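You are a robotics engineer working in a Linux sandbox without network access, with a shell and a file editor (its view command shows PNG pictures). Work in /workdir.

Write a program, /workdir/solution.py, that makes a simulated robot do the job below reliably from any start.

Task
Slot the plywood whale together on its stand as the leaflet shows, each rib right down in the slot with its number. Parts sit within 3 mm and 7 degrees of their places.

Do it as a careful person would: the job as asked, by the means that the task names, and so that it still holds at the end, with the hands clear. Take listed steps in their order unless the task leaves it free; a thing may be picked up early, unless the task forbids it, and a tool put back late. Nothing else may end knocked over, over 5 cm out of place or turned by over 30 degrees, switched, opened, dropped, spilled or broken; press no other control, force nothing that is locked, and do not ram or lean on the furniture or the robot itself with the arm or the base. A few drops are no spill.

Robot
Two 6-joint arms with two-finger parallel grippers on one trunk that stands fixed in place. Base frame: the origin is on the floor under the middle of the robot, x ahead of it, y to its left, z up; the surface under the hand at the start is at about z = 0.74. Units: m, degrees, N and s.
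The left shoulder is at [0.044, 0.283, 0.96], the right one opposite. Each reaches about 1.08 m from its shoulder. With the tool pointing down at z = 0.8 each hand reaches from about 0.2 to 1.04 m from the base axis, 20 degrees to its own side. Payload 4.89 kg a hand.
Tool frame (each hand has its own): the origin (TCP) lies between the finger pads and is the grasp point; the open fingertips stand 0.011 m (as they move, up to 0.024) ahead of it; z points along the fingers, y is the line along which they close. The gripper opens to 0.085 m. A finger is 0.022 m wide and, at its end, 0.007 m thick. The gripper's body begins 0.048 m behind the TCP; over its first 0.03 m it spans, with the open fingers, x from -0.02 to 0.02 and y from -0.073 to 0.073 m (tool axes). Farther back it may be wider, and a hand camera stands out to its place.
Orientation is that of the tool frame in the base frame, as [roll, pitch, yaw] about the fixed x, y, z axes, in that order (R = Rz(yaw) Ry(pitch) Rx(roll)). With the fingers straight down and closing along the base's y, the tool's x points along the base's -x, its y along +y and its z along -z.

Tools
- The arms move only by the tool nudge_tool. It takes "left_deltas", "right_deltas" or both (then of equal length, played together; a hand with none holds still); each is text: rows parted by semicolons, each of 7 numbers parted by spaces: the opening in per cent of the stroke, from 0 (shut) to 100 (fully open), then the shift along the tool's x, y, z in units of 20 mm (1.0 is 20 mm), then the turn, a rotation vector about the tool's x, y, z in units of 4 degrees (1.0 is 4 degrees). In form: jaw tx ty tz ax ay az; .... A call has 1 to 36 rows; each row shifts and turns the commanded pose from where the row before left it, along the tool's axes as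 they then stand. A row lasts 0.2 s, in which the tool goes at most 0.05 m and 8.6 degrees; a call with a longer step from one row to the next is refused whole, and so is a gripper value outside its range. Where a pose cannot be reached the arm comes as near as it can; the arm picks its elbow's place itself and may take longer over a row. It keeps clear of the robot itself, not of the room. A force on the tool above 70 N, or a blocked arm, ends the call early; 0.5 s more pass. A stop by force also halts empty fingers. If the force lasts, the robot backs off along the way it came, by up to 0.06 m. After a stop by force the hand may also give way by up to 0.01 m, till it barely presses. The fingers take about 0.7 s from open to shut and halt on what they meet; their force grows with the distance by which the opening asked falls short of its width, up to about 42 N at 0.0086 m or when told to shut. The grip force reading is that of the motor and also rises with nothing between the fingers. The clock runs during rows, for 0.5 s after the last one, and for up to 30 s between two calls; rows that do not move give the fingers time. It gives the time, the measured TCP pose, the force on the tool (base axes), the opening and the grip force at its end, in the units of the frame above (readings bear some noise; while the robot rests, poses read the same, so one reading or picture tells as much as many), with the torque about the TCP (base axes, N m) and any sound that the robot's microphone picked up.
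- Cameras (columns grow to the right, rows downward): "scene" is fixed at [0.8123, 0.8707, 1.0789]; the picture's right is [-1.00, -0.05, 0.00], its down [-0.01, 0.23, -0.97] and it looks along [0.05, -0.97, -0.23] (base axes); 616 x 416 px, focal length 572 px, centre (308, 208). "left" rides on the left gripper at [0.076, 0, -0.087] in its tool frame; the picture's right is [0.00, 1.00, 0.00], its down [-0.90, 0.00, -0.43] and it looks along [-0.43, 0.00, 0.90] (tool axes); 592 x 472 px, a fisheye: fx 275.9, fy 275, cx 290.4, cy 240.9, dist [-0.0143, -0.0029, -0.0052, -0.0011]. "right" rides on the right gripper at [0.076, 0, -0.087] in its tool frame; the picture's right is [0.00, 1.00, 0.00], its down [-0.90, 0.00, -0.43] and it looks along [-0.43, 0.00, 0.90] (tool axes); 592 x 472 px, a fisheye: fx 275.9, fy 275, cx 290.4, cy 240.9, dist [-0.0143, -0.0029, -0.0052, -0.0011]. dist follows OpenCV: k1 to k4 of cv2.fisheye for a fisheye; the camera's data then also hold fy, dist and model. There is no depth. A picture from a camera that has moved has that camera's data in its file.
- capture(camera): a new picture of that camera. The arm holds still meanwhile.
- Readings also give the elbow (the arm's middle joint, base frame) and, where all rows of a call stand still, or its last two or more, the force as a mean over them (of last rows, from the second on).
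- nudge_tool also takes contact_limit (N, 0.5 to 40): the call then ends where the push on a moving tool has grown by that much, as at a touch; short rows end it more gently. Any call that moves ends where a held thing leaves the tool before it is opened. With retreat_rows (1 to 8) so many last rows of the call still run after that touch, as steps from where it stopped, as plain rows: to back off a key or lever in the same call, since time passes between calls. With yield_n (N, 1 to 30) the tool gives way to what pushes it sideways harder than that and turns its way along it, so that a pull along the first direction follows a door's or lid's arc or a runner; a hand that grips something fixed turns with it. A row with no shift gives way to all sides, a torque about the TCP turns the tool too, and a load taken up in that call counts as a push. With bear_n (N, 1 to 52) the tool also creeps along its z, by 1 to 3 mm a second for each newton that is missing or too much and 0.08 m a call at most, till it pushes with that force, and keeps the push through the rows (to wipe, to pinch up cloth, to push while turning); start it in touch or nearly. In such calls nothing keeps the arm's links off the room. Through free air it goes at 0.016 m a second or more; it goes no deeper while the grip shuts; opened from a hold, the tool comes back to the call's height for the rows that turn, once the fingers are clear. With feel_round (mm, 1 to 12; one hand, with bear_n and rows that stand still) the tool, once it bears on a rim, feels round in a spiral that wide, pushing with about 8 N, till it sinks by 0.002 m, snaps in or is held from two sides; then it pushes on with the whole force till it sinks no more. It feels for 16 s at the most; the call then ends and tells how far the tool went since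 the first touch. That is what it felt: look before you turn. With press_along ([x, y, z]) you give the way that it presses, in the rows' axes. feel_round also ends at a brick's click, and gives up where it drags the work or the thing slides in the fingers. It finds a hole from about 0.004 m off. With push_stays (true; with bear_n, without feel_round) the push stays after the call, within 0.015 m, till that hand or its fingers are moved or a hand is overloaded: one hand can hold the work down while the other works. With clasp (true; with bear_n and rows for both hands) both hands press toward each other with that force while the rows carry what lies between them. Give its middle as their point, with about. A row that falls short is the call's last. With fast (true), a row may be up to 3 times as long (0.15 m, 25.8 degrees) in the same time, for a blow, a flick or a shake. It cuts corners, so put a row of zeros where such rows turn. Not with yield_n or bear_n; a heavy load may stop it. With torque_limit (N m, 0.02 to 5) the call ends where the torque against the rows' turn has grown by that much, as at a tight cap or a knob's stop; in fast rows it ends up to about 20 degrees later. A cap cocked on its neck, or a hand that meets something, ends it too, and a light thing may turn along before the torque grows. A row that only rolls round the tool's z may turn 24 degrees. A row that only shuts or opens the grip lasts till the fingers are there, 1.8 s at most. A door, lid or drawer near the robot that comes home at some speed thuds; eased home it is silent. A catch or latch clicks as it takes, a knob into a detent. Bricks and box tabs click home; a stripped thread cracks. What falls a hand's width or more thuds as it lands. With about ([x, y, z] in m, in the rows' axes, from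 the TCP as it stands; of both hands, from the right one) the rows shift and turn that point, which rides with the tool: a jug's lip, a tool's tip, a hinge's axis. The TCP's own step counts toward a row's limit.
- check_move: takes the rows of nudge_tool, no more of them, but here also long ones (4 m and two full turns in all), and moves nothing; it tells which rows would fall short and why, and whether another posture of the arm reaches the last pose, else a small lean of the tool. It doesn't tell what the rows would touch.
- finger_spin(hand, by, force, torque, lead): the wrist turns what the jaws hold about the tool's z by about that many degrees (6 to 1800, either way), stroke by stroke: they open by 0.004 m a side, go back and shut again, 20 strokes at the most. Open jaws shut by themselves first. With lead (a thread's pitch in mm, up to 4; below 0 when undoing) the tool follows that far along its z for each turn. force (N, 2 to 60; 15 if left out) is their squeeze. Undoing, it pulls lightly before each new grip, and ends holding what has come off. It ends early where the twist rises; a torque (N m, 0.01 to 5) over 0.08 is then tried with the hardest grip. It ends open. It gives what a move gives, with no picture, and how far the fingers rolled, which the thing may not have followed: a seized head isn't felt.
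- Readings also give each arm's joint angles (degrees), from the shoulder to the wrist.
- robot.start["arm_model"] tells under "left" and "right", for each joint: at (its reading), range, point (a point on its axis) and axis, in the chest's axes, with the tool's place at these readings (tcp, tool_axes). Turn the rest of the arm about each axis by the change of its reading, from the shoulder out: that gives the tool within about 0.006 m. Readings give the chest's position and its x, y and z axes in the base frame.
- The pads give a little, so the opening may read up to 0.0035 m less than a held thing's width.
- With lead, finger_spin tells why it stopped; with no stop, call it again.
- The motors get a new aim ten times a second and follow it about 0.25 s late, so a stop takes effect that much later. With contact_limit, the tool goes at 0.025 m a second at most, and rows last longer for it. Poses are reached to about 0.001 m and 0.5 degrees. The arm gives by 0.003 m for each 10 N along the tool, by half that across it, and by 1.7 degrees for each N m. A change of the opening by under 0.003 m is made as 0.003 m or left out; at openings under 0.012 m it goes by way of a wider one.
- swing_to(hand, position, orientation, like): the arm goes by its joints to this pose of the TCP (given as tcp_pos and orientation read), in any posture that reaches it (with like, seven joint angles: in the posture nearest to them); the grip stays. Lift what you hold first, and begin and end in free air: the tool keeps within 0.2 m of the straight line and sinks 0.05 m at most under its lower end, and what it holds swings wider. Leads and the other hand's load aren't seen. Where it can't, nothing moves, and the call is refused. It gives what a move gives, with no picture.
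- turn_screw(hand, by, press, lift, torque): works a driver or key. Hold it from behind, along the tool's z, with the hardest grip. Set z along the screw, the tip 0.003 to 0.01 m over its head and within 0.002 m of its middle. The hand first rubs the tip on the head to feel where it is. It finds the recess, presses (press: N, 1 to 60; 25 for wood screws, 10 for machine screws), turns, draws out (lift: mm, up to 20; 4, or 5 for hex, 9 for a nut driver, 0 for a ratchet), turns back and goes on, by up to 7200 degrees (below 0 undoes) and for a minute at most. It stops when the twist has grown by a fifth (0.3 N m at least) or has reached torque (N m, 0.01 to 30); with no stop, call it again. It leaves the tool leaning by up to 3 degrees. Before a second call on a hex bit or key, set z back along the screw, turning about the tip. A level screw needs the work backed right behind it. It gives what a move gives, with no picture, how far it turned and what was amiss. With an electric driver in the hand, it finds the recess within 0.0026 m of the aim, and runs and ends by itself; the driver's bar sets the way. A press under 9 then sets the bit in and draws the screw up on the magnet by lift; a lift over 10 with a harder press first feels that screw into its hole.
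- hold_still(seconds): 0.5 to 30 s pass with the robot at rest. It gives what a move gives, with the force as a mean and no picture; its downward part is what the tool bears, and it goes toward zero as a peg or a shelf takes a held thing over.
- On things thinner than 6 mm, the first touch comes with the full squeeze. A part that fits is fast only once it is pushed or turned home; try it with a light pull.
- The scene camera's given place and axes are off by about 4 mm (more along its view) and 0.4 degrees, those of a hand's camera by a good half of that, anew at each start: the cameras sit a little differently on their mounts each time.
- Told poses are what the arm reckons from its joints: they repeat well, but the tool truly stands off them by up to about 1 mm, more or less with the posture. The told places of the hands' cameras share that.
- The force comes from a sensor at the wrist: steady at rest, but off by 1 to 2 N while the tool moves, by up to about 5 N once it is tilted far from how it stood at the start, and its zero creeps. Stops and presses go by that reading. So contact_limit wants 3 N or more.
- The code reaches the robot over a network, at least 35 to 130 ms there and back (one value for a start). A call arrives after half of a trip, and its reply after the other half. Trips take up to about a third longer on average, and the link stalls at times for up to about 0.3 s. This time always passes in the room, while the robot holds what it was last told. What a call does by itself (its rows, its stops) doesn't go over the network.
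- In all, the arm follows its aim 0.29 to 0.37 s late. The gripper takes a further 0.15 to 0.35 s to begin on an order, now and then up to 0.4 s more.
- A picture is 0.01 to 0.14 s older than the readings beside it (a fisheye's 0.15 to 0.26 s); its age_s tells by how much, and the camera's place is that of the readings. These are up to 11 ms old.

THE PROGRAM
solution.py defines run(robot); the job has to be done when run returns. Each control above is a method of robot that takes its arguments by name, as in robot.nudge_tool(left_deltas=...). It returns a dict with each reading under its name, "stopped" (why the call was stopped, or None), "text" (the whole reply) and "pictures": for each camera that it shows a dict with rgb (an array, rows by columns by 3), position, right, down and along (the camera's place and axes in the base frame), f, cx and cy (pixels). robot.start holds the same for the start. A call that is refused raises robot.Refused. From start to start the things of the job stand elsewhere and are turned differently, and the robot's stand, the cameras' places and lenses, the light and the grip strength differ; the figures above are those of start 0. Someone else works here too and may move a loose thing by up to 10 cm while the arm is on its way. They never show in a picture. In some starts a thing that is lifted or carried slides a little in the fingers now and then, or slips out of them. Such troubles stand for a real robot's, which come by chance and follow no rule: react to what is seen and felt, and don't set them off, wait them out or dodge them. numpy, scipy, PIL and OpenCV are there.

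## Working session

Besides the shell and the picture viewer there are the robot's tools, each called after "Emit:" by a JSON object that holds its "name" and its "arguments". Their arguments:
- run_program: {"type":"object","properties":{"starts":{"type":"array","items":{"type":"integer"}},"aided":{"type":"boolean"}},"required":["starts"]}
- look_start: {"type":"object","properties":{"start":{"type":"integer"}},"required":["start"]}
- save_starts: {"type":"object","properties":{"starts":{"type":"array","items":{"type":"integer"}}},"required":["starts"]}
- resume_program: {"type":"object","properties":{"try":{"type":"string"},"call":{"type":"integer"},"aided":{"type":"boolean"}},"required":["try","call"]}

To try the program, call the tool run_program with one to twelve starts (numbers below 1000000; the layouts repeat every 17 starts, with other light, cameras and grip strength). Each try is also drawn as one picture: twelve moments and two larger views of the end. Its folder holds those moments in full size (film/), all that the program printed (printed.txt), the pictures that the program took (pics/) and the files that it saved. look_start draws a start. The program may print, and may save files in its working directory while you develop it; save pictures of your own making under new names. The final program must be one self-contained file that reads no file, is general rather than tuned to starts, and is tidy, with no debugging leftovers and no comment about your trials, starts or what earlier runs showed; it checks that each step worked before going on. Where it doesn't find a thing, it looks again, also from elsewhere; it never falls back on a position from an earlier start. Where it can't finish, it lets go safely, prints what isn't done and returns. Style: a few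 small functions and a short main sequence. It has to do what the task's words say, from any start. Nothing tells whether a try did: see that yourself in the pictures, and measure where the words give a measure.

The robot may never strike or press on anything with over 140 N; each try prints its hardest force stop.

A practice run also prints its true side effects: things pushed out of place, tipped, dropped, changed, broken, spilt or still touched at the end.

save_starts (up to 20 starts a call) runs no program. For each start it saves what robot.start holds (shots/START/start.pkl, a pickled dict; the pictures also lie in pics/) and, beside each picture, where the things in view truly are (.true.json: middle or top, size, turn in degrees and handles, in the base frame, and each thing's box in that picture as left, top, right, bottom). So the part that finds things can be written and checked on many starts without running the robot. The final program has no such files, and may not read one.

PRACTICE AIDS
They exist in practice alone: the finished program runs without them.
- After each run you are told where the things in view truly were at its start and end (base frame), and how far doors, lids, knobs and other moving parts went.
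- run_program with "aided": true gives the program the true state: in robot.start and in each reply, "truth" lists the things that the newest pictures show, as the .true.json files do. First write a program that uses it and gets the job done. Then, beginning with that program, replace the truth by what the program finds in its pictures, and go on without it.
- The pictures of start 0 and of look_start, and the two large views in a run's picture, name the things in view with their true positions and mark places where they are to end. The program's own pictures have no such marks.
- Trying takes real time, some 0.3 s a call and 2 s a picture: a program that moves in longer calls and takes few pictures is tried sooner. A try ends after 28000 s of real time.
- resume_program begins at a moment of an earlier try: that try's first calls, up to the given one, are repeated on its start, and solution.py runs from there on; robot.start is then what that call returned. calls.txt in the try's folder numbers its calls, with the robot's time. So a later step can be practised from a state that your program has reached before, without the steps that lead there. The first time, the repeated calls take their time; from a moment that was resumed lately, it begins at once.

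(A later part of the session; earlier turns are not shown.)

```bash
cd /workdir; cat src/a_geom.py src/b_vision.py
```

```text
"""Slot the plywood whale together on its stand.

Every thing is modelled as a flat outline with a thickness. The hand cameras find the things by colour and
then fit these models to the edges in their pictures. One hand carries a part over its place, both cameras
measure part and place together, and the part is lowered by feel. Poses are 4 x 4 matrices in metres;
outlines and small steps are in millimetres and degrees.
"""
import collections
import copy
import functools
import itertools

import cv2
import numpy as np
from numpy.linalg import inv, norm
from scipy.ndimage import gaussian_filter1d
from scipy.spatial.transform import Rotation

MM = 1e-3
TABLE = 0.74
ON_TABLE, IN_GROOVE = (6, 6, 0.1, 0.01, 0.01, 3), (0.2, 0.3, 3, 0.6, 0.3, 1)
IN_HOLDER, ON_BLOCK = (0.3, 1, 3, 1, 0.3, 1), (2, 2, 0.1, 0.1, 0.1, 2)
IN_HAND, IN_SEAT = (4, 0.5, 4, 1, 5, 1), (0.6, 0.6, 0.6, 0.6, 0.6, 0.6)
OF_MOUNT, OF_VIEW = (3, 3, 3, 0.4, 0.4, 0.4), (0.4, 0.4, 0.4, 0.08, 0.08, 0.08)


class Trouble(Exception):
    """A step did not work out."""


# ---------------------------------------------------------------- poses

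def shift(x=0.0, y=0.0, z=0.0):
    """A pose shifted by millimetres."""
    pose = np.eye(4)
    pose[:3, 3] = x * MM, y * MM, z * MM
    return pose


def turn(x=0.0, y=0.0, z=0.0):
    """A pose turned by a rotation vector in degrees."""
    pose = np.eye(4)
    pose[:3, :3] = cv2.Rodrigues(np.radians([x, y, z], dtype=float))[0]
    return pose


def nudged(pose, step):
    """The pose shifted and turned about its own origin, by a step in the outer axes."""
    return shift(*step[:3]) @ about(pose[:3, 3], turn(*step[3:])) @ pose


def about(point, pose):
    """The same turn about another point."""
    return shift(*point / MM) @ pose @ shift(*-point / MM)


def offset(start, goal):
    """The step from one pose to another, in the axes of the first."""
    pose = inv(start) @ goal
    return np.r_[pose[:3, 3] / MM, Rotation.from_matrix(pose[:3, :3]).as_rotvec(degrees=True)]


def near(pose, other, distance, angle):
    step = offset(pose, other)
    return norm(step[:3]) < distance and norm(step[3:]) < angle


def apply(pose, points):
    return points @ pose[:3, :3].T + pose[:3, 3]


def unit(vectors):
    return vectors / (norm(vectors, axis=-1, keepdims=True) + 1e-12)


def heading(direction):
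    return np.degrees(np.arctan2(direction[1], direction[0]))


# ---------------------------------------------------------------- shapes

class Plate:
    """An outline in the x-y plane, with holes, drawn out to both sides along z."""

    CELL, RIM = 0.25 * MM, 40 * MM

    def __init__(self, outline, thick=6.0, holes=(), creases=False, spacing=2.0):
        loops = [np.array(loop, float) * MM for loop in (outline, *holes)]
        self.half = thick * MM / 2
        self.low, self.high = np.r_[loops[0].min(0), -self.half], np.r_[loops[0].max(0), self.half]
        self.centre, self.radius = (self.low + self.high) / 2, norm(self.high - self.low) / 2
        self.corner = self.low[:2] - self.RIM
        mask = np.zeros(((self.high - self.low + 2 * self.RIM)[1::-1] / self.CELL).astype(int), np.uint8)
        cv2.fillPoly(mask, [np.int32((loop - self.corner) / self.CELL * 16) for loop in loops], 1, shift=4)
        self.field = (cv2.distanceTransform(1 - mask, cv2.DIST_L2, 5)
                      - cv2.distanceTransform(mask, cv2.DIST_L2, 5)) * self.CELL
        rows = list(self.edges(loops[0], 1, creases, spacing * MM))
        rows += [row for loop in loops[1:] for row in self.edges(loop, -1, True, MM)]
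        self.points, self.along, self.face_a, self.face_b, self.crease = map(np.array, zip(*rows))

    def edges(self, loop, sense, creases, spacing):
        """Edge points: place, direction, the two faces' normals, and if the edge shows between those faces."""
        z = np.array([0, 0, 1.0])
        loop = np.c_[loop, np.zeros(len(loop))]
        sides = np.roll(loop, -1, 0) - loop
        outward = np.cross(unit(sides), z) * sense * np.sign(np.cross(loop, sides)[:, 2].sum())

        def shares(length):
            count = int(np.ceil(length / spacing))
            return (np.arange(count) + 0.5) / count

        for k, (corner, side) in enumerate(zip(loop, sides)):
            for share, face in itertools.product(shares(norm(side)), (z, -z)):
                yield corner + share * side + face * self.half, unit(side), face, outward[k], creases
            if outward[k - 1] @ side < 0:
                sharp = creases and outward[k - 1] @ outward[k] < 0.5
                for share in shares(2 * self.half):
                    yield corner + z * self.half * (2 * share - 1), z, outward[k - 1], outward[k], sharp

    def flat_distance(self, points):
        """How far points lie outside the outline; below zero inside it."""
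        cells = ((points[..., :2] - self.corner) / self.CELL + 0.5).astype(int)
        rows, columns = self.field.shape
        return self.field[cells[..., 1].clip(0, rows - 1), cells[..., 0].clip(0, columns - 1)]

    def distance(self, points):
        flat, deep = self.flat_distance(points), abs(points[..., 2]) - self.half
        return np.where((flat > 0) & (deep > 0), np.hypot(flat, deep), np.maximum(flat, deep))

    def hit(self, eye, rays):
        """How far each ray goes till it enters the plate; infinite if it misses."""
        ends = (np.array([self.low, self.high])[:, None] - eye) / (rays + 1e-12)
        enter, leave = np.maximum(ends.min(0).max(1), 30 * MM), ends.max(0).min(1)
        depth = np.full(len(rays), np.inf)
        through = np.flatnonzero(leave > enter)
        if len(through):
            steps = enter[through, None] + (leave - enter)[through, None] * np.linspace(0.001, 0.999, 32)
            inside = self.flat_distance(eye + steps[..., None] * rays[through, None]) < 0
            depth[through] = np.where(inside, steps, np.inf).min(1)
        return depth


def gap(shapes, others):
    """The least distance in mm, up to 40, between two lists of (plate, pose)."""
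    least = Plate.RIM
    for (a, pose_a), (b, pose_b) in itertools.product(shapes, others):
        if norm(apply(pose_a, a.centre) - apply(pose_b, b.centre)) - a.radius - b.radius < least:
            relative = inv(pose_a) @ pose_b
            least = min(least, a.distance(apply(relative, b.points)).min(),
                        b.distance(apply(inv(relative), a.points)).min())
    return least / MM


def clearance(shapes, others):
    """The same, with the table top counted among the others."""
    return min(gap(shapes, others), *((apply(pose, plate.points)[:, 2].min() - TABLE) / MM for plate, pose in shapes))


class Thing:
    """Something that rides on its base, as a rib does on a rack, a hand or the spine.

    Its play tells how far it may be off its local pose, along and about the axes of the base.
    """

    def __init__(self, name, plate=None, base=None, local=None, colour="ply lit", rest=None):
        self.name, self.plate, self.base, self.local, self.play = name, plate, base, local, ON_TABLE
        self.colour, self.rest = colour, rest

    @property
    def known(self):
        return self.local is not None and (self.base is None or self.base.known)

    @property
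    def pose(self):
        return self.base.pose @ self.local if self.base else self.local

    @property
    def shape(self):
        return self.plate, self.pose

    @property
    def middle(self):
        return apply(self.pose, self.plate.centre)

    def rides_on(self, other):
        return self is other or bool(self.base and self.base.rides_on(other))

    def put(self, base, local, play):
        self.base, self.local, self.play = base, local, play


# ---------------------------------------------------------------- the kit's outlines

def mirrored(half):
    return [*half, *[(-x, y) for x, y in half[::-1] if x]]


def box(left, right, bottom, top):
    return [(left, bottom), (right, bottom), (right, top), (left, top)]


def slot(x, end, first, second):
    """A slot for 6 mm ply with a chamfered mouth, whose lips lie at the heights first and second."""
    way = np.sign(first - end)
    neck = way * min(way * first, way * second) - way * 4.8
    return [(x + way * dx, y) for dx, y in
            ((5.1, first), (3.15, neck), (3.15, end), (-3.15, end), (-3.15, neck), (-5.1, second))]


def rib_outline(width, height):
    """The origin is the end of the slot."""
    angles = np.radians(np.arange(-90, 91, 6))
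    xs = width / 2 * np.cos(angles).clip(1e-9) ** 0.84
    ys = height * (0.535 * np.sign(angles) * abs(np.sin(angles)) ** 0.84 - 0.035)
    bottom = -height / 2
    return mirrored([(3.15, 0), (3.15, bottom + 4.5), (5.2, bottom), (max(np.interp(bottom, ys, xs), 5.5), bottom),
                     *[(x, y) for x, y in zip(xs[:-1], ys) if y > bottom + 0.3 and x > 6], (0, -bottom)])


def stand_outline():
    angles = np.radians(np.arange(0, 91, 15))
    corner = np.c_[115 + 20 * np.cos(angles), 32 + 20 * np.sin(angles)]
    return np.r_[corner, corner[::-1] * [-1, 1], -corner, corner[::-1] * [1, -1]]


def grooved(half_width, grooves):
    """The section of a rack; the origin is on the floor of the grooves."""
    cuts = [(x + dx, y) for x in grooves[::-1] for dx, y in ((3.3, 14), (3.3, 0), (-3.3, 0), (-3.3, 14))]
    return [(-half_width, -6), (half_width, -6), (half_width, 14), *cuts, (-half_width, 14)]


RIB_SIZES = [(96, 94), (89, 90), (81.5, 85), (74, 78), (67, 71), (60, 64), (53, 58), (46, 51), (39, 44), (32, 37)]
# The spine's slots from the head on, the spout's first: place, end, and the heights of the two lips.
SLOTS = [(-131.5, 44.0, 64.0, 61.0), (-103.6, 18.0, 63.5, 64.7), (-77.5, 16.4, 59.2, 60.8), (-51.5, 13.6, 54.1, 56.0),
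         (-25.5, 10.6, 48.1, 50.4), (0.5, 8.2, 42.1, 44.4), (26.5, 6.9, 37.6, 39.1), (52.5, 7.2, 34.7, 35.6),
         (78.5, 9.8, 34.3, 34.6), (104.5, 14.4, 35.7, 35.3), (130.5, 20.8, 38.9, 37.9)]
POST_AT, NOTCH_HEIGHT, TENON_AT = 91, 58, (186.5, 68.6)
SPINE = [(-168.4, 19.4), (-167.1, 4.8), (-163.1, -7.6), (-154.1, -18.8), (-144.9, -24.6), (-130.4, -27.6),
         *slot(-POST_AT, 0, -27.6, -27.6), (-20.6, -27.5), (19, -25.3), (48.5, -21.3), (68.9, -16.8),
         *slot(POST_AT, 0, -11.9, -9), (117.4, -1.5), (138.2, 7), (156.6, 15.6), (175.6, 27.4), (188.1, 39.2),
         (197.6, 52.6), (201, 66.3), (201, 68.6), (195.5, 68.6), (195.5, 78.8), (193.5, 82.8), (179.5, 82.8),
         (177.5, 78.8), (177.5, 68.6), (171.5, 68.6), (167.9, 60.1), (162.8, 53.4), (154.5, 47.4), (144.5, 42.5),
         *[point for cut in SLOTS[::-1] for point in slot(*cut)], (-146.1, 56.9), (-155.8, 49.7), (-163.4, 39.6),
         (-166.8, 29)]
POST = mirrored([(12, -15), (12, 0), (23, 0), (23, 5), (16, 21), (14, 66), (12, 70), (5, 70), (3.15, 65), (3.15, 57)])
SPOUT = mirrored([(3.15, 0), (3.15, -8.3), (5.3, -12.9), (11.8, -12.9), (11, 13), (11.4, 19.7), (12.4, 24.1),
                  (14.9, 26.5), (19, 27.6), (21.4, 27.1), (24.3, 24.3), (25.8, 24.2), (27.9, 27.8), (27.9, 33.1),
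                  (25, 38.4), (21.1, 41.5), (18.5, 41.7), (12.3, 39.9), (10, 40.1), (7, 47), (0, 53)])
FLUKE = mirrored([(0, -21), (10, -19.8), (20, -15.7), (30, -10), (40, -1), (48, 10), (53, 20), (56, 37), (45, 32),
                  (34, 29), (20, 28), (12, 26.3), (0, 20.5)])
GROOVES = (-75, 0, 75)


# ---------------------------------------------------------------- fitting outlines to pictures

class View(Thing):
    """A fisheye picture, with the pose of its camera and the shapes of the hands at that moment."""

    def __init__(self, picture, tool, camera, hands):
        super().__init__("view", None, Thing("tool", local=tool), camera.local)
        self.picture, self.camera, self.hands = picture, camera, hands
        self.rgb = picture["rgb"].astype(np.float32)
        self.centre, self.focal = np.array([picture["cx"], picture["cy"]]), np.array([picture["f"], picture["fy"]])

    def project(self, points):
        own = apply(inv(self.pose), points)
        across = np.hypot(own[..., 0], own[..., 1]) + 1e-12
        angle = np.minimum(np.arctan2(across, own[..., 2]), 1.35)
        scale = angle * np.polyval([*self.picture["dist"][::-1], 1], angle ** 2) / across
        return own[..., :2] * scale[..., None] * self.focal + self.centre

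    def shows(self, pixels):
        inside = (pixels > 5) & (pixels < np.array(self.rgb.shape[1::-1]) - 6)
        return inside.all(-1) & (norm(pixels - self.centre, axis=-1) < 278)


def sample(image, pixels):
    """An image's values at pixel places; zero outside it."""
    flat = pixels.reshape(-1, 2).astype(np.float32)
    padded = np.resize(flat, (len(flat) // 1024 + 1, 1024, 2))
    values = cv2.remap(image, padded, None, cv2.INTER_LINEAR).reshape(-1, *image.shape[2:])
    return values[:len(flat)].reshape(*pixels.shape[:-1], *image.shape[2:])


def hidden(eye, points, shapes, slack):
    """Which points lie more than slack behind any of the shapes."""
    rays, reach = unit(points - eye), norm(points - eye, axis=1)
    covered = np.zeros(len(points), bool)
    for plate, pose in shapes:
        covered |= plate.hit(apply(inv(pose), eye), rays @ pose[:3, :3]) < reach - slack
    return covered


def seen_edges(view, thing, scene):
    """The thing's edge points that show: places, pixels, normals in the picture, and pixels per metre along those."""
    plate, pose, eye = thing.plate, thing.pose, view.pose[:3, 3]
    sight = unit(apply(inv(pose), eye) - plate.points)
    a, b = (sight * plate.face_a).sum(1), (sight * plate.face_b).sum(1)
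    chosen = ((a * b < 0) | (plate.crease & (a > 0) & (b > 0))) & (abs((sight * plate.along).sum(1)) < 0.95)
    points, along = apply(pose, plate.points[chosen]), plate.along[chosen] @ pose[:3, :3].T
    across = unit(np.cross(along, points - eye))
    across *= np.sign((across @ pose[:3, :3] * (plate.face_a + plate.face_b)[chosen]).sum(1))[:, None]
    pixels = view.project(points)
    others = view.hands + [other.shape for other in scene if other is not thing]
    margin = across * norm(points - eye, axis=1)[:, None] * 0.008
    good = view.shows(pixels) & ~hidden(eye, points + 0.5 * MM * across, [thing.shape] + others, 1.5 * MM)
    for side in (margin, -margin):
        good[good] = ~hidden(eye, (points + side)[good], others, 5 * MM)
    points, pixels, along, across = points[good], pixels[good], along[good], across[good]
    normals = unit(view.project(points + along * 1e-5) - pixels)[:, ::-1] * [1, -1]
    slopes = ((view.project(points[:, None] + np.eye(3) * 1e-5) - pixels[:, None]) * normals[:, None]).sum(2) / 1e-5
    outward = np.sign((slopes * across).sum(1))[:, None]
    return points, pixels, normals * outward, slopes * outward


def edge_offsets(view, pixels, normals, span):
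    """For each edge point the likeliest edge within span: its offset in pixels and a weight for its strength."""
    steps = np.arange(-span - 2, span + 2.1, 0.5)
    tangents = normals[:, ::-1] * [1, -1]
    spots = (pixels[:, None, None] + steps[:, None, None] * normals[:, None, None]
             + np.array([-1.5, 0, 1.5])[:, None] * tangents[:, None, None])
    strength = norm(gaussian_filter1d(sample(view.rgb, spots).mean(2), 1.6, axis=1, order=1), axis=2)
    before, here, after, steps = strength[:, 3:-5], strength[:, 4:-4], strength[:, 5:-3], steps[4:-4]
    score = here * ((here >= before) & (here > after)) * np.exp(-2 * (steps / span) ** 2)
    at = np.arange(len(score)), score.argmax(1)
    fine = 0.25 * (before[at] - after[at]) / np.minimum(before[at] - 2 * here[at] + after[at], -1e-6)
    return steps[at[1]] + fine.clip(-0.25, 0.25), (score[at] > 0) * here[at] ** 2 / (here[at] ** 2 + 4)


def levers(node, points, slopes):
    """Pixels by which edge points move for each mm and degree that the node is nudged."""
    axes = node.base.pose[:3, :3] if node.base else np.eye(3)
    return np.c_[slopes @ axes * MM, np.radians(np.cross(points - node.pose[:3, 3], slopes) @ axes)]


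def fit(views, things, scene, freedoms, spans=(8, 6, 4, 3, 2, 2)):
    """Nudge groups of things and views, each within its spread, till the things' edges match the pictures."""
    stiffness = np.diag(1 / np.square([spread for _, spread in freedoms]).ravel())
    total = np.zeros(len(stiffness))
    for span in spans:
        rows, misses, weights = [], [], []
        for view, thing in itertools.product(views, things):
            points, pixels, normals, slopes = seen_edges(view, thing, scene)
            miss, weight = edge_offsets(view, pixels, normals, span)
            row = np.zeros((len(points), len(freedoms), 6))
            for k, (nodes, _) in enumerate(freedoms):
                for node in nodes:
                    if node is view or thing.rides_on(node):
                        row[:, k] += levers(node, points, -slopes if node is view else slopes)
            rows.append(row.reshape(-1, len(total)))
            misses.append(miss)
            weights.append(weight)
        rows, misses, weights = map(np.concatenate, (rows, misses, weights))
        step = np.zeros(len(total))
        for _ in range(6):
            trust = 0.5 * weights / (1 + (4 * (misses - rows @ step) / span) ** 2) ** 2
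            step = np.linalg.solve(rows.T * trust @ rows + stiffness, rows.T * trust @ misses - stiffness @ total)
        total += step
        for (nodes, _), share in zip(freedoms, step.reshape(-1, 6)):
            for node in nodes:
                node.local = nudged(node.local, share)


def match(views, thing, scene):
    """The share of the thing's visible edge points that lie on an edge in the pictures."""
    hits = []
    for view in views:
        _, pixels, normals, _ = seen_edges(view, thing, scene)
        miss, weight = edge_offsets(view, pixels, normals, 3)
        hits.extend(weight * (abs(miss) < 1))
    return np.sum(hits) / max(len(hits), 25)
```

```bash
cd /workdir; cat src/c_arm.py src/d_bench.py
```

```text
# ---------------------------------------------------------------- the arms

DOWN = turn(y=180)
MOUNT = shift(75.7, 0, -87.3) @ turn(y=-25.5) @ turn(z=90)
SIDEWAYS = turn(z=90) @ turn(x=90)
STROKE = 85.3


def tip_ahead(width):
    """How far the fingertips stand ahead of the TCP at this opening."""
    return 24 - 13 * (width / STROKE) ** 2.5


@functools.lru_cache(None)
def hand_plates(width):
    """The gripper at this opening, as (plate, pose in the tool frame)."""
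    half, tip = width / 2, tip_ahead(width)
    finger = [(half + x, tip + z) for x, z in ((0, 0), (7, 0), (7, -6), (13, -6), (13, -38), (0, -38))]
    links = [(0, -45), (0.45 * half, -45), (half, tip - 38), (half + 14, tip - 36), (half + 31, tip - 44),
             (64 + half / 5, -62), (64 + half / 5, -92)]
    return [(Plate(finger, 22), SIDEWAYS), (Plate([(-x, z) for x, z in finger], 22), SIDEWAYS),
            (Plate(mirrored(links), 38, spacing=4), SIDEWAYS),
            (Plate(box(-58, 40, -260, -80), 80, spacing=6), turn(x=90)),
            (Plate(box(40, 98, -125, -78), 50, spacing=6), turn(x=90))]


def hand_shapes(pose, width):
    return [(plate, pose @ local) for plate, local in hand_plates(round(width))]


def swing_and_yaw(pose):
    """The tool's lean from straight down as a rotation vector, and its yaw."""
    axis = np.cross([0, 0, -1], pose[:3, 2])
    swing = unit(axis) * np.degrees(np.arctan2(norm(axis), -pose[2, 2]))
    return np.r_[swing[:2], heading((turn(*-swing) @ pose @ DOWN)[:3, 0])]


def between(start, goal, stride=30.0):
    """Poses from start to goal, at most stride mm apart; the yaw never passes through the back."""
    a, b = (np.r_[pose[:3, 3] / MM, swing_and_yaw(pose)] for pose in (start, goal))
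    count = int(np.ceil(max(norm((b - a)[:3]) / stride, norm((b - a)[3:]) / min(stride / 4, 7), 1e-6)))
    return [shift(*c[:3]) @ turn(*c[3:5]) @ turn(z=c[5]) @ DOWN for c in np.linspace(a, b, count + 1)[1:]]


class Arm(Thing):
    """One arm. Its pose is the measured TCP, and aim is the commanded one."""

    def __init__(self, robot, side):
        super().__init__(side)
        self.robot, self.sign = robot, 1 if side == "left" else -1
        self.shoulder = np.array(robot.start["chest position"]) + [0.06, 0.42 * self.sign, 0]
        self.camera = Thing("camera", None, self, MOUNT)
        self.read(robot.start)
        self.aim, self.jaw, self.other = self.pose, STROKE, None

    def read(self, reply):
        self.local = shift(*np.divide(reply[self.name + "_tcp_pos"], MM))
        self.local[:3, :3] = Rotation.from_euler("xyz", reply[self.name + "_orientation"], degrees=True).as_matrix()
        self.force, self.width = np.array(reply[self.name + "_wrist_force"]), reply[self.name + "_width"] / MM

    def spare_reach(self, poses):
        """How many mm the arm could stretch beyond each pose; below zero if it cannot take the pose."""
        across, ahead = poses[..., :3, 1], poses[..., :3, 2]
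        wrist = poses[..., :3, 3] - 0.242 * ahead - self.shoulder
        aside = np.arcsin(0.134 / np.maximum(norm(wrist[..., :2], axis=-1), 0.2))
        azimuth = np.arctan2(wrist[..., 1], wrist[..., 0]) + self.sign * aside
        normal = np.stack([-np.sin(azimuth), np.cos(azimuth), 0 * azimuth], -1)
        link = unit(np.cross(ahead, normal))
        stretch = norm(np.cross(wrist - 0.1 * link, normal), axis=-1)
        awkward = ((across * np.cross(link, ahead)).sum(-1) < -0.94) | (abs((ahead * normal).sum(-1)) > 0.96)
        return np.where(awkward | (stretch < 0.25), -1000, (0.817 - stretch) / MM)

    def move(self, *goals, stride=30.0, rest=0, **options):
        """Go straight through the goals. Tells why the arm stopped early, if it did."""
        rows = []
        for goal in goals:
            if rows and near(self.aim, goal, 0.01, 0.01):
                continue
            rows += [np.zeros(6)] * (2 if rows else 0)
            for pose in between(self.aim, goal, stride):
                rows.append(offset(self.aim, pose) / [20, 20, 20, 4, 4, 4])
                self.aim = pose
        rows += [np.zeros(6)] * rest
        for first in range(0, len(rows), 36):
            text = "; ".join(" ".join(f"{value:.5f}" for value in (100 * self.jaw / STROKE, *row))
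                             for row in rows[first:first + 36])
            reply = self.robot.nudge_tool(**{self.name + "_deltas": text}, **options)
            self.read(reply)
            if reply["stopped"] or not near(self.aim, self.pose, 8, 4):
                self.aim = self.pose
                return reply["stopped"] or "fell short"
        return None

    def set_jaw(self, width):
        self.jaw = width
        self.move(rest=1)

    def look(self):
        picture = self.robot.capture(camera=self.name)["pictures"][self.name]
        axes, tool = np.array([picture["right"], picture["down"], picture["along"]]).T, self.pose.copy()
        tool[:3, :3] = Rotation.from_matrix(axes @ MOUNT[:3, :3].T).as_matrix()
        hands = [shape for arm in (self, self.other) for shape in hand_shapes(arm.pose, arm.width)]
        return View(picture, tool, self.camera, hands)

    def looking_at(self, point, azimuth, elevation, distance):
        """The tool pose from which the camera sees the point well clear of the fingers."""
        line = shift(*np.divide(point, MM)) @ turn(z=azimuth) @ turn(y=elevation)
        return line @ shift(x=-distance) @ turn(y=75) @ turn(z=90) @ inv(MOUNT)


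# ---------------------------------------------------------------- the bench: what is where, and the ways between

BERTH = 20


class Bench:
    """The two arms and all the things. A thing whose pose is not known is left out of the scene."""

    def __init__(self, robot):
        self.arms = self.left, self.right = Arm(robot, "left"), Arm(robot, "right")
        self.left.other, self.right.other = self.right, self.left
        self.slack = OF_MOUNT
        sockets = [box(x - 3.2, x + 3.2, -12.25, 12.25) for x in (-POST_AT, POST_AT)]
        self.stand = Thing("stand", Plate(stand_outline(), 24, sockets, True, 3), colour="walnut", rest=shift(z=12))
        self.racks = [Thing("rack", Plate(grooved(95, GROOVES), 200, [], True, 4), colour="grey",
                            rest=shift(z=6) @ turn(x=90)) for _ in range(2)]
        self.holder = Thing("holder", Plate(grooved(19, [0]), 160, [], True, 4), rest=shift(z=6) @ turn(x=90))
        self.block = Thing("block", Plate(box(-34, 34, -20, 20), 14, spacing=4), rest=shift(z=7))
        self.posts = [Thing(f"post {k}", Plate(POST)) for k in (1, 2)]
        self.ribs = [Thing(f"rib {k}", Plate(rib_outline(*size))) for k, size in enumerate(RIB_SIZES, 1)]
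        self.spine, self.spout = Thing("spine", Plate(SPINE)), Thing("spout", Plate(SPOUT), colour="blue")
        self.fluke = Thing("fluke", Plate(FLUKE, 6, [box(-3.15, 3.15, -9.15, 9.15)], True))
        self.spine.put(self.holder, turn(y=-90) @ shift(61, 26.2) @ turn(z=-3.5), IN_HOLDER)
        self.fluke.put(self.block, shift(0, -6.5, 10), ON_BLOCK)
        self.parts = [*self.posts, self.spine, *self.ribs, self.spout, self.fluke]
        self.seats = {post: Thing("seat", None, self.stand, shift(x, 0, 13) @ SIDEWAYS)
                      for post, x in zip(self.posts, (-POST_AT, POST_AT))}
        self.seats[self.spine] = Thing("seat", None, self.stand, shift(0, 0, 12 + NOTCH_HEIGHT) @ turn(x=90))
        for part, (x, end, _, _) in zip([self.spout, *self.ribs], SLOTS):
            self.seats[part] = Thing("seat", None, self.spine, shift(x, end) @ turn(y=90))
        self.seats[self.fluke] = Thing("seat", None, self.spine, shift(*TENON_AT) @ shift(y=3) @ inv(SIDEWAYS))

    @property
    def scene(self):
        things = [self.stand, *self.racks, self.holder, self.block, *self.parts]
        return [thing for thing in things if thing.known]

    def room(self, arm, pose, width=None, without=()):
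        """The least distance in mm from the hand at this pose, and from what it holds, to anything else."""
        moving = hand_shapes(pose, arm.jaw if width is None else width)
        moving += [(part.plate, pose @ part.local) for part in self.scene if part.base is arm and part not in without]
        fixed = [thing.shape for thing in self.scene if thing.base is not arm and thing not in without]
        return clearance(moving, fixed + hand_shapes(arm.other.pose, arm.other.width))

    def is_free(self, arm, corners, need):
        poses = [pose for a, b in zip(corners, corners[1:]) for pose in between(a, b, 12)]
        return arm.spare_reach(np.array(poses)).min() > 0 and all(self.room(arm, pose) > need for pose in poses)

    def ways_out(self, arm, pose, height):
        """Free ways from a pose up to a height, with a step aside first if something hangs over it."""
        need = min(self.room(arm, pose) - 2, BERTH)
        inward = unit((arm.shoulder - pose[:3, 3])[:2])
        asides = [np.zeros(3), -50 * pose[:3, 2], *(turn(z=angle)[:3, 0] * 50 for angle in range(0, 360, 45))]
        for aside, back in itertools.product(asides, (0, 60, 140)):
            first = shift(*aside) @ pose
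            top = shift(*inward * back, max(height - first[2, 3], 0) / MM) @ first
            if self.room(arm, top) > BERTH and self.is_free(arm, [pose, first, top], need):
                yield [first, top]

    def route(self, arm, goal):
        """Corners of a way to the goal that the arm can follow without touching anything, or None."""
        if self.is_free(arm, [arm.aim, goal], BERTH):
            return [goal]
        for rise in (0, 0.04, 0.08, 0.14):
            height = max(arm.aim[2, 3], goal[2, 3]) + rise
            ends = [itertools.islice(self.ways_out(arm, pose, height), 2) for pose in (arm.aim, goal)]
            for out, down in itertools.product(*ends):
                if self.is_free(arm, [out[1], down[1]], BERTH):
                    return [*out, *down[::-1], goal]
        return None

    def travel(self, arm, goal):
        way = self.route(arm, goal)
        stopped = arm.move(*way, rest=1) if way else "no free way"
        if stopped:
            raise Trouble(f"the {arm.name} arm did not get there: {stopped}")

    def park(self, arm):
        home = shift(480, 430 * arm.sign, 1040) @ DOWN
        if not near(arm.aim, home, 5, 5):
            self.travel(arm, home)

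    def view_of(self, arm, point, azimuth, elevation, distance):
        """A picture of the point from about this direction and distance."""
        for further, higher, aside in itertools.product((0, 40, 90), (0, 12, -12), (0, 15, -15, 35, -35)):
            pose = arm.looking_at(point, azimuth + aside, elevation + higher, distance + further)
            if arm.spare_reach(pose) > 10 and self.room(arm, pose) > BERTH + 5 and self.route(arm, pose):
                self.travel(arm, pose)
                return arm.look()
        raise Trouble(f"the {arm.name} hand has no place to look from")

    def track(self, views, things, spans=(8, 6, 4, 3, 2, 2)):
        """Bring the things, and what they stand on, up to date with new pictures."""
        loose = [thing for thing in self.scene if any(other.rides_on(thing) for other in things)]
        freedoms = [([thing], thing.play) for thing in loose] + [([view], OF_VIEW) for view in views]
        fit(views, loose, self.scene, freedoms, spans)

    def calibrate(self, views):
        """Find how the cameras sit on their mounts, from pictures of the same things from several sides."""
        mounts = [([arm.camera, *(view for view in views if view.camera is arm.camera)], OF_MOUNT) for arm in self.arms]
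        fit(views, self.scene, self.scene, [([thing], thing.play) for thing in self.scene] + mounts)
        self.slack = OF_VIEW
```

```bash
cd /workdir; cat src/e_find.py src/f_grip.py src/g_job.py
```

```text
# ---------------------------------------------------------------- finding things by colour

# Log colours against the table top's: brightness, red over green, blue over green.
COLOURS = {"table": (0, 0, 0), "walnut": (-0.32, 0.05, 0.1), "grey": (-0.5, -0.16, 0.26), "ply": (0.2, -0.1, 0.05),
           "lit": (0.5, -0.16, 0.13), "blue": (-0.2, -0.6, 0.6), "pale": (0.45, -0.2, 0.31), "black": (-1.4, -0.25, 0.4)}
COLOUR_SPREAD = (0.22, 0.035, 0.06)
FAIR, GOOD = 0.55, 0.72
OVERVIEWS = [[(0.78, 0.3, 0, 58, 380), (0.97, 0.25, -5, 55, 360), (0.86, 0, -30, 50, 380)],
             [(0.8, 0.35, -25, 42, 340), (0.95, 0.3, 0, 75, 380), (0.85, 0.15, 20, 45, 360)]]
CELL = 5 * MM
GRID = np.mgrid[0.4:1.35:CELL, -0.8:0.8:CELL, 0:1].reshape(3, 190, 320).transpose(1, 2, 0)


@functools.lru_cache(16)
def colour_shares(view):
    """For each colour, a picture of how likely each pixel has it."""
    red, green, blue = np.log(cv2.GaussianBlur(view.rgb, (0, 0), 0.8) + 8).transpose(2, 0, 1)
    tints = np.dstack([green, red - green, blue - green])
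    pixels = view.project(GRID[40:130:2, 70:250:2] + [0, 0, TABLE])
    top = sample(tints, pixels[view.shows(pixels)])
    warmth = top[:, 1] - top[:, 2]
    tints -= np.median(top[warmth >= np.percentile(warmth, 40)], axis=0)
    misfit = np.square((tints[:, :, None] - list(COLOURS.values())) / COLOUR_SPREAD).sum(3)
    odds = np.exp((misfit.min(2, keepdims=True) - misfit) / 2).astype(np.float32)
    return {colour: odds[..., k] / odds.sum(2) for k, colour in enumerate(COLOURS)}


def evidence(views, colour, points):
    """In what share of the pictures the points have this colour. The black of the fingers has no vote."""
    votes, voters = np.zeros(points.shape[:-1]), 0.3
    for view in views:
        pixels, shares = view.project(points), colour_shares(view)
        votes += view.shows(pixels) * sum(sample(shares[name], pixels) for name in colour.split())
        voters += view.shows(pixels) * (1 - sample(shares["black"], pixels))
    return np.float32(votes / voters)


@functools.lru_cache(None)
def probes(plate):
    """Points in the plate's middle plane, with weights: above zero inside it, below zero just outside."""
    step = max(plate.radius / 14, 3 * MM)
    axes = [np.arange(low - 3 * step, high + 3 * step, step) for low, high in zip(plate.low, plate.high)]
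    thin = np.argmin(plate.high - plate.low)
    axes[thin] = plate.centre[[thin]]
    points = np.array(list(itertools.product(*axes)))
    depth = plate.distance(points) / step
    inside, outside = depth < 0, (depth > 0.6) & (depth < 2.5)
    return points[inside | outside], (inside / inside.sum() - outside / outside.sum())[inside | outside]


def likely_places(views, thing, rest, yaws, area):
    """Scores and poses, the best first, at which the thing's colour shows in its shape if it lies as in rest."""
    points, weights = probes(thing.plate)
    points, (rows, columns, _) = apply(rest, points), GRID.shape
    levels = np.round(points[:, 2], 2)
    maps = {level: np.pad(evidence(views, thing.colour, GRID + [0, 0, points[levels == level, 2].mean()]), 80)
            for level in set(levels)}
    scores = np.zeros((len(yaws), rows, columns), np.float32)
    for score, yaw in zip(scores, yaws):
        cells = np.round(apply(turn(z=yaw), points) / CELL).astype(int) + 80
        for level, weight, (i, j, _) in zip(levels, weights.tolist(), cells):
            score += weight * maps[level][i:i + rows, j:j + columns]
    scores *= area
    while True:
        k, i, j = np.unravel_index(scores.argmax(), scores.shape)
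        yield scores[k, i, j], shift(*GRID[i, j] / MM) @ turn(z=yaws[k]) @ rest
        scores[abs(np.subtract(yaws, yaws[k])) < 15, max(i - 10, 0):i + 11, max(j - 10, 0):j + 11] = 0


def try_places(bench, views, thing, cue, places, spans):
    """Fit the thing from each (base, local pose, play) on, and keep the one at which the cue matches best."""
    best, found = FAIR, (thing.base, thing.local, thing.play)
    for place in places:
        thing.put(*place)
        trial = [copy.copy(view) for view in views]
        fit(trial, [cue], bench.scene, [([thing], thing.play)] + [([view], bench.slack) for view in trial], spans)
        quality = match(trial, cue, bench.scene)
        if quality > best:
            best, found = quality, (thing.base, thing.local, thing.play)
        if best > GOOD:
            break
    thing.put(*found)
    return best > FAIR


def find_on_table(bench, views, thing, yaws):
    """Search the table top for the thing. A holder is known by the part that it holds."""
    cue = next((part for part in bench.parts if part.base is thing and thing in (bench.holder, bench.block)), thing)
    carried = cue.local if cue is not thing else np.eye(4)
    area = np.ones(GRID.shape[:2])
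    for other in bench.scene:
        if other is not thing and other.name == thing.name:
            area *= norm(GRID[..., :2] - other.middle[:2], axis=2) > 0.15
    places = likely_places(views, cue, shift(z=TABLE / MM) @ thing.rest @ carried, yaws, area)
    poses = [pose @ inv(carried) for score, pose in itertools.islice(places, 5) if score > 0.15]
    poses += [shift(*aside) @ pose for pose in poses[:2] for aside in ((6, 0), (-6, 0), (0, 6), (0, -6))]
    return try_places(bench, views, thing, cue, [(None, pose, ON_TABLE) for pose in poses], (12, 8, 6, 4, 3, 2))


def find_in_racks(bench, views, part):
    """Search the free stretches of the racks' grooves for the part."""
    points, weights = probes(part.plate)
    shown = points[:, 1] - part.plate.low[1] > 16 * MM
    weights = np.where(weights > 0, 1 / (weights[shown] > 0).sum(), -1 / (weights[shown] < 0).sum())[shown]
    options = []
    for rack, x in itertools.product([rack for rack in bench.racks if rack.known], GROOVES):
        sights = [rack.middle - view.pose[:3, 3] for view in views]
        facing = [view for view, sight in zip(views, sights) if abs(unit(sight) @ rack.pose[:3, 0]) > norm(sight)]
        places = [shift(x, -part.plate.low[1] / MM, z) @ turn(y=-90) for z in range(-90, 91, 5)]
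        spots = np.array([apply(rack.pose @ place, points[shown]) for place in places])
        scores = evidence(facing, part.colour, spots) @ weights
        others = [(other.plate, other.local) for other in bench.parts if other.base is rack and other is not part]
        options += [(score, rack, place) for score, place in zip(scores, places)
                    if score > 0.03 and gap([(part.plate, place)], others) > 0]
    places = [(rack, place, IN_GROOVE) for _, rack, place in sorted(options, key=lambda option: -option[0])[:40]]
    return try_places(bench, views, part, part, places, (5, 4, 3, 2))


def look_round(bench, spots):
    """Pictures of these (x, y, azimuth, elevation, distance) by the left hand, and mirrored by the right."""
    views = []
    for arm in bench.arms:
        bench.park(arm.other)
        views += [bench.view_of(arm, (x, y * arm.sign, TABLE + 0.02), azimuth * arm.sign, elevation, distance)
                  for x, y, azimuth, elevation, distance in spots]
    return views


def survey(bench):
    """Find everything, looking again from elsewhere while something is missing."""
    views = []
    for spots in OVERVIEWS:
        views += look_round(bench, spots)
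        for thing in (bench.holder, bench.block, bench.stand):
            if not thing.known:
                find_on_table(bench, views, thing, range(-180, 0 if thing is bench.stand else 180, 6))
        if not bench.stand.known:
            continue
        for arm in bench.arms[::-1]:
            bench.park(arm.other)
            views += [bench.view_of(arm, bench.stand.middle, azimuth * arm.sign, elevation, 250)
                      for azimuth, elevation in ((-80, 45), (0, 75), (30, 40))]
        bench.calibrate(views)
        for rack in bench.racks:
            if not rack.known:
                find_on_table(bench, views, rack, range(-90, 90, 6))
        for part in sorted(bench.parts, key=lambda part: -part.plate.radius):
            if part.local is None:
                find_in_racks(bench, views, part)
        if all(part.known for part in bench.parts):
            break
    if not bench.stand.known:
        raise Trouble("the stand is nowhere to be seen")
    bench.calibrate(views)


# ---------------------------------------------------------------- choosing a grip

FLIP = turn(y=180)
LIFT = 24

# hold and take are the tool's poses on the part, once it is lifted and while it still stands in its groove.
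Grip = collections.namedtuple("Grip", "arm hold take width")


@functools.lru_cache(None)
def face_grips(plate):
    """Ways to hold an upright plate by its faces: merit, the tool's pose on it, the middle of the contact, width."""
    pad = np.array(list(itertools.product(range(-10, 11, 2), [0], range(-13, 24, 2)))) * MM
    rim, grips = plate.points * [1, 1, 0] / MM, []
    balance = (np.argwhere(plate.field < 0).mean(0)[::-1] * plate.CELL + plate.corner)[0]
    for tilt in range(-60, 61, 10):
        slant = turn(z=tilt) @ turn(x=90)
        across, _, deep = (rim @ slant[:3, :3]).T
        for aside in np.arange(across.min() - 3, across.max() + 3, 2 + plate.radius // 0.04):
            first = deep[abs(across - aside) < 11].min()
            for depth in (11, 14, 17, 20, 24, 28, 34):
                hold = slant @ shift(aside, 0, first + depth - 24)
                spots = apply(hold, pad)
                spots = spots[plate.flat_distance(spots) < 0]
                if len(spots) > 18:
                    lever = abs(spots[:, 0].mean() - balance) / plate.radius
                    grips.append((2 * np.log(len(spots)) - abs(tilt) / 25 - 4 * lever, hold, spots.mean(0), 6))
    return grips


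def fluke_grips():
    """Ways to hold the lying fluke between its leading edge and its notch; a lean lets the arm reach further."""
    for tilt, lean in itertools.product(range(-30, 31, 5), np.arange(0, 18.1, 1.5)):
        width = 46.5 * np.cos(np.radians(lean)) + 6 * np.sin(np.radians(lean))
        tip = shift(0, 25.7, 5.5 * np.sin(np.radians(abs(tilt))) + lean / 30 - 0.8)
        hold = tip @ turn(y=tilt) @ turn(x=lean) @ DOWN @ shift(0, -width / 2, -tip_ahead(width))
        yield -abs(tilt) / 4 - lean / 4, hold, np.zeros(3), width


def ends(bench, part):
    """The poses in which the part is right: most parts may face either way."""
    seat = bench.seats[part].pose
    return [seat] if part in (bench.spine, bench.fluke) else [seat, seat @ FLIP]


def entry_height(bench, part):
    """How many mm over its seat the part first comes clear of what it is slotted into."""
    under = [thing.shape for thing in (bench.stand, bench.spine, *bench.posts)
             if thing is not part and thing.rides_on(bench.stand)]
    seat = bench.seats[part].pose
    return next(height for height in range(8, 150) if gap([(part.plate, shift(z=height) @ seat)], under) > 1) - 1


def reachable_grips(bench, part):
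    """Grips with which an arm can both take and seat the part, the best first, each with the pose it ends in."""
    flat = part is bench.fluke
    merits, holds, contacts, widths = map(np.array, zip(*(fluke_grips() if flat else face_grips(part.plate))))
    leans = [0] if flat else [0, 3, -3, 6, -6, 9, -9, 12, -12, 15, -15]
    takes = np.array([turn(x=lean) @ holds for lean in leans])
    takes[..., :3, 3] += [contacts - apply(turn(x=lean), contacts) for lean in leans]
    hover, options = shift(z=entry_height(bench, part) + 10), []
    for arm, roll, end in itertools.product(bench.arms, (np.eye(4), turn(z=180)), ends(bench, part)):
        taken, seated = part.pose @ takes @ roll, end @ holds @ roll
        spare = np.minimum(arm.spare_reach(shift(z=LIFT / 2) @ taken), arm.spare_reach(hover @ seated))
        value = merits - np.abs(leans)[:, None] / 6 + np.sqrt(spare.clip(0, 30)) / 2 - 15 * max(0, -arm.sign * part.pose[1, 3])
        camera_behind = seated[:, 1, 1] > (-0.6 if part is bench.spine else 0.4)
        value[(spare < 3) | ~camera_behind] = -np.inf
        options += [(value[k, n], Grip(arm, holds[n] @ roll, takes[k, n] @ roll, widths[n]), end)
                    for n, k in enumerate(value.argmax(0)) if value[k, n] > -np.inf]
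    return [(grip, end) for _, grip, end in sorted(options, key=lambda option: -option[0])]


def clear_at(bench, part, pose, width, least):
    """If the hand can come to this pose along its fingers, and keep this far from all but the part."""
    others = [thing.shape for thing in bench.scene if thing is not part]
    return all(clearance(hand_shapes(pose @ shift(z=-mm), width), others) > least for mm in (0, 20, 45))


def choose_grip(bench, part):
    least = 0.5 if part is bench.fluke else 1.8
    for grip, end in reachable_grips(bench, part):
        taken = part.pose @ grip.take
        if (clear_at(bench, part, end @ grip.hold, grip.width + 7, least)
                and clear_at(bench, part, taken, grip.width + 14, least)
                and clear_at(bench, part, shift(z=LIFT) @ taken, grip.width, 5)):
            return grip
    raise Trouble("there is no grip within reach")


# ---------------------------------------------------------------- picking and placing

def steer(arm, goal, points, tolerance=0.45):
    """Bring the tool to a pose, correcting till these points of the tool frame are there within tolerance mm."""
    for _ in range(5):
        there, here = apply(goal, points), apply(arm.pose, points)
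        twist = Rotation.from_matrix(goal[:3, :3] @ arm.pose[:3, :3].T).as_rotvec(degrees=True)
        if norm((there - here)[:, :2], axis=1).max() < tolerance * MM and near(arm.pose, goal, 1.5, 0.7):
            return
        twist *= abs(twist) > (0.35, 0.35, 0.15 if len(points) > 1 else 0.35)
        step = shift(*(there - here).mean(0) / MM) @ about(here.mean(0), turn(*twist))
        if arm.move(step @ arm.aim, stride=8, rest=1):
            raise Trouble(f"the {arm.name} hand was held up")


def confirm(bench, views, needed, others=(), spans=(8, 6, 4, 3, 2, 2)):
    """Measure things anew. If one that is needed is not where it was thought to be, nothing is changed."""
    before = [(thing, thing.local) for thing in bench.scene]
    bench.track(views, [*needed, *others], spans)
    for thing in needed:
        if match(views, thing, bench.scene) < 0.45:
            for other, local in before:
                other.local = local
            raise Trouble(f"the {thing.name} is not where it was")


def pick(bench, part):
    arm = bench.left if part.pose[1, 3] > 0 else bench.right
    bench.park(arm.other)
    facing = heading(part.pose[:3, 2] * np.sign(part.pose[0, 2])) if part is not bench.fluke else 0
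    view = bench.view_of(arm, part.middle, facing, 50, 150 + 900 * part.plate.radius)
    company = [other for other in bench.parts if other.base is part.base]
    confirm(bench, [view], [part], company)
    arm, hold, take, width = choose_grip(bench, part)
    bench.park(arm.other)
    arm.jaw = width + 14
    back = next(shift(z=-mm) for mm in range(20, 120, 4)
                if gap(hand_shapes(take @ shift(z=-mm), 0), [(part.plate, np.eye(4))]) > 15)
    bench.travel(arm, part.pose @ take @ back)
    close = arm.look()
    confirm(bench, [view, close], [part], company, (4, 3, 2, 2))
    steer(arm, part.pose @ take @ back, FINGERTIPS, 0.8)
    if arm.move(arm.aim @ inv(back), stride=8, contact_limit=8) and not near(arm.pose, part.pose @ take, 2, 2):
        raise Trouble("the fingers met something")
    steer(arm, part.pose @ take, FINGERTIPS, 0.8)
    arm.set_jaw(0)
    if abs(arm.width - width) > 3.5:
        raise Trouble("the fingers hold nothing")
    part.put(arm, inv(hold), IN_HAND)
    if arm.move(shift(z=LIFT) @ arm.aim, stride=6):
        raise Trouble("it does not come up")


FINGERTIPS = np.array([[0, 0, 20 * MM]])


def seat_of(bench, part):
    """The part's seat, the way round that the part now is."""
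    return min(ends(bench, part), key=lambda end: norm(offset(end, part.pose)[3:]))


def height_over(seat, part):
    return (part.pose[2, 3] - seat[2, 3]) / MM


def watch(bench, arm, part):
    """A picture of the part's face and its seat from the other hand."""
    own = -45 * arm.other.sign
    facing = (heading(part.pose[:3, 1 if part is bench.fluke else 2]) - own + 90) % 180 - 90 + own
    point = bench.seats[part].pose[:3, 3] + [0, 0, 0.03]
    return bench.view_of(arm.other, point, facing + np.clip(own - facing, -20, 20), 30, 200 + 600 * part.plate.radius)


def lower(arm, part, seat, height):
    """Lower the part by feel to this height over its seat. Tells if it got there."""
    while (start := height_over(seat, part)) > height + 0.8:
        arm.move(shift(z=height - start - 0.5) @ arm.aim, stride=2, contact_limit=6)
        if height_over(seat, part) > start - 0.7:
            return False
    return True


def insert(bench, arm, part, entry):
    seat, mouth = seat_of(bench, part), part.plate.low[1] if part is not bench.fluke else 0
    points = [[-POST_AT * MM, 0, 0], [POST_AT * MM, 0, 0]] if part is bench.spine else [[0, mouth, 0]]
    for dx, dy in sorted(itertools.product((-0.7, 0, 0.7), repeat=2), key=norm):
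        aside = shift(*bench.stand.pose[:3, :2] @ [dx, dy])
        steer(arm, shift(z=entry + 2) @ aside @ seat @ inv(part.local), apply(part.local, np.array(points)))
        if lower(arm, part, seat, entry - 7):
            break
        arm.move(shift(z=entry + 2 - height_over(seat, part)) @ arm.aim)
    else:
        raise Trouble("it does not go in")
    lower(arm, part, seat, -1.5)
    if height_over(seat, part) > 1.5:
        raise Trouble("it sticks halfway")


def place(bench, part):
    arm, seat = part.base, bench.seats[part]
    end = min(ends(bench, part), key=lambda end: abs(swing_and_yaw(end @ inv(part.local))[2]))
    whale = [thing for thing in bench.scene if thing.rides_on(bench.stand)]
    entry = entry_height(bench, part)
    top = max(apply(thing.pose, thing.plate.points)[:, 2].max() for thing in whale)
    clear = (top - apply(end, part.plate.points)[:, 2].min()) / MM + 10
    hovers = [shift(z=height) @ end @ inv(part.local) for height in np.linspace(max(clear, entry + 20), entry + 8, 5)]
    bench.travel(arm, next((hover for hover in hovers if arm.spare_reach(hover) > 5), hovers[-1]))
    under = [thing for thing in (*bench.posts, bench.spine) if thing in whale]
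    confirm(bench, [watch(bench, arm, part), arm.look()], [part, bench.stand], under)
    steer(arm, shift(z=entry + 5) @ seat_of(bench, part) @ inv(part.local), FINGERTIPS, 3)
    confirm(bench, [arm.other.look(), arm.look()], [part, bench.stand], under, (4, 3, 2, 2))
    insert(bench, arm, part, entry)
    arm.set_jaw(arm.width + 8)
    part.put(seat.base, inv(seat.base.pose) @ seat_of(bench, part), IN_SEAT)
    arm.move(arm.aim @ shift(z=-55), stride=10)
    arm.jaw = STROKE
    confirm(bench, [arm.other.look(), arm.look()], [part], under, (4, 3, 2, 2))
    if not near(part.pose, seat_of(bench, part), 2, 4):
        raise Trouble("it is not right down")


def run(robot):
    bench = Bench(robot)
    try:
        survey(bench)
        if bench.posts[0].pose[1, 3] < bench.posts[1].pose[1, 3]:
            bench.seats[bench.posts[0]], bench.seats[bench.posts[1]] = bench.seats[bench.posts[1]], bench.seats[bench.posts[0]]
        for part in bench.parts:
            pick(bench, part)
            place(bench, part)
    except Trouble as trouble:
        print("stopped:", trouble)
        return
    for arm in bench.arms:
        bench.park(arm)
```

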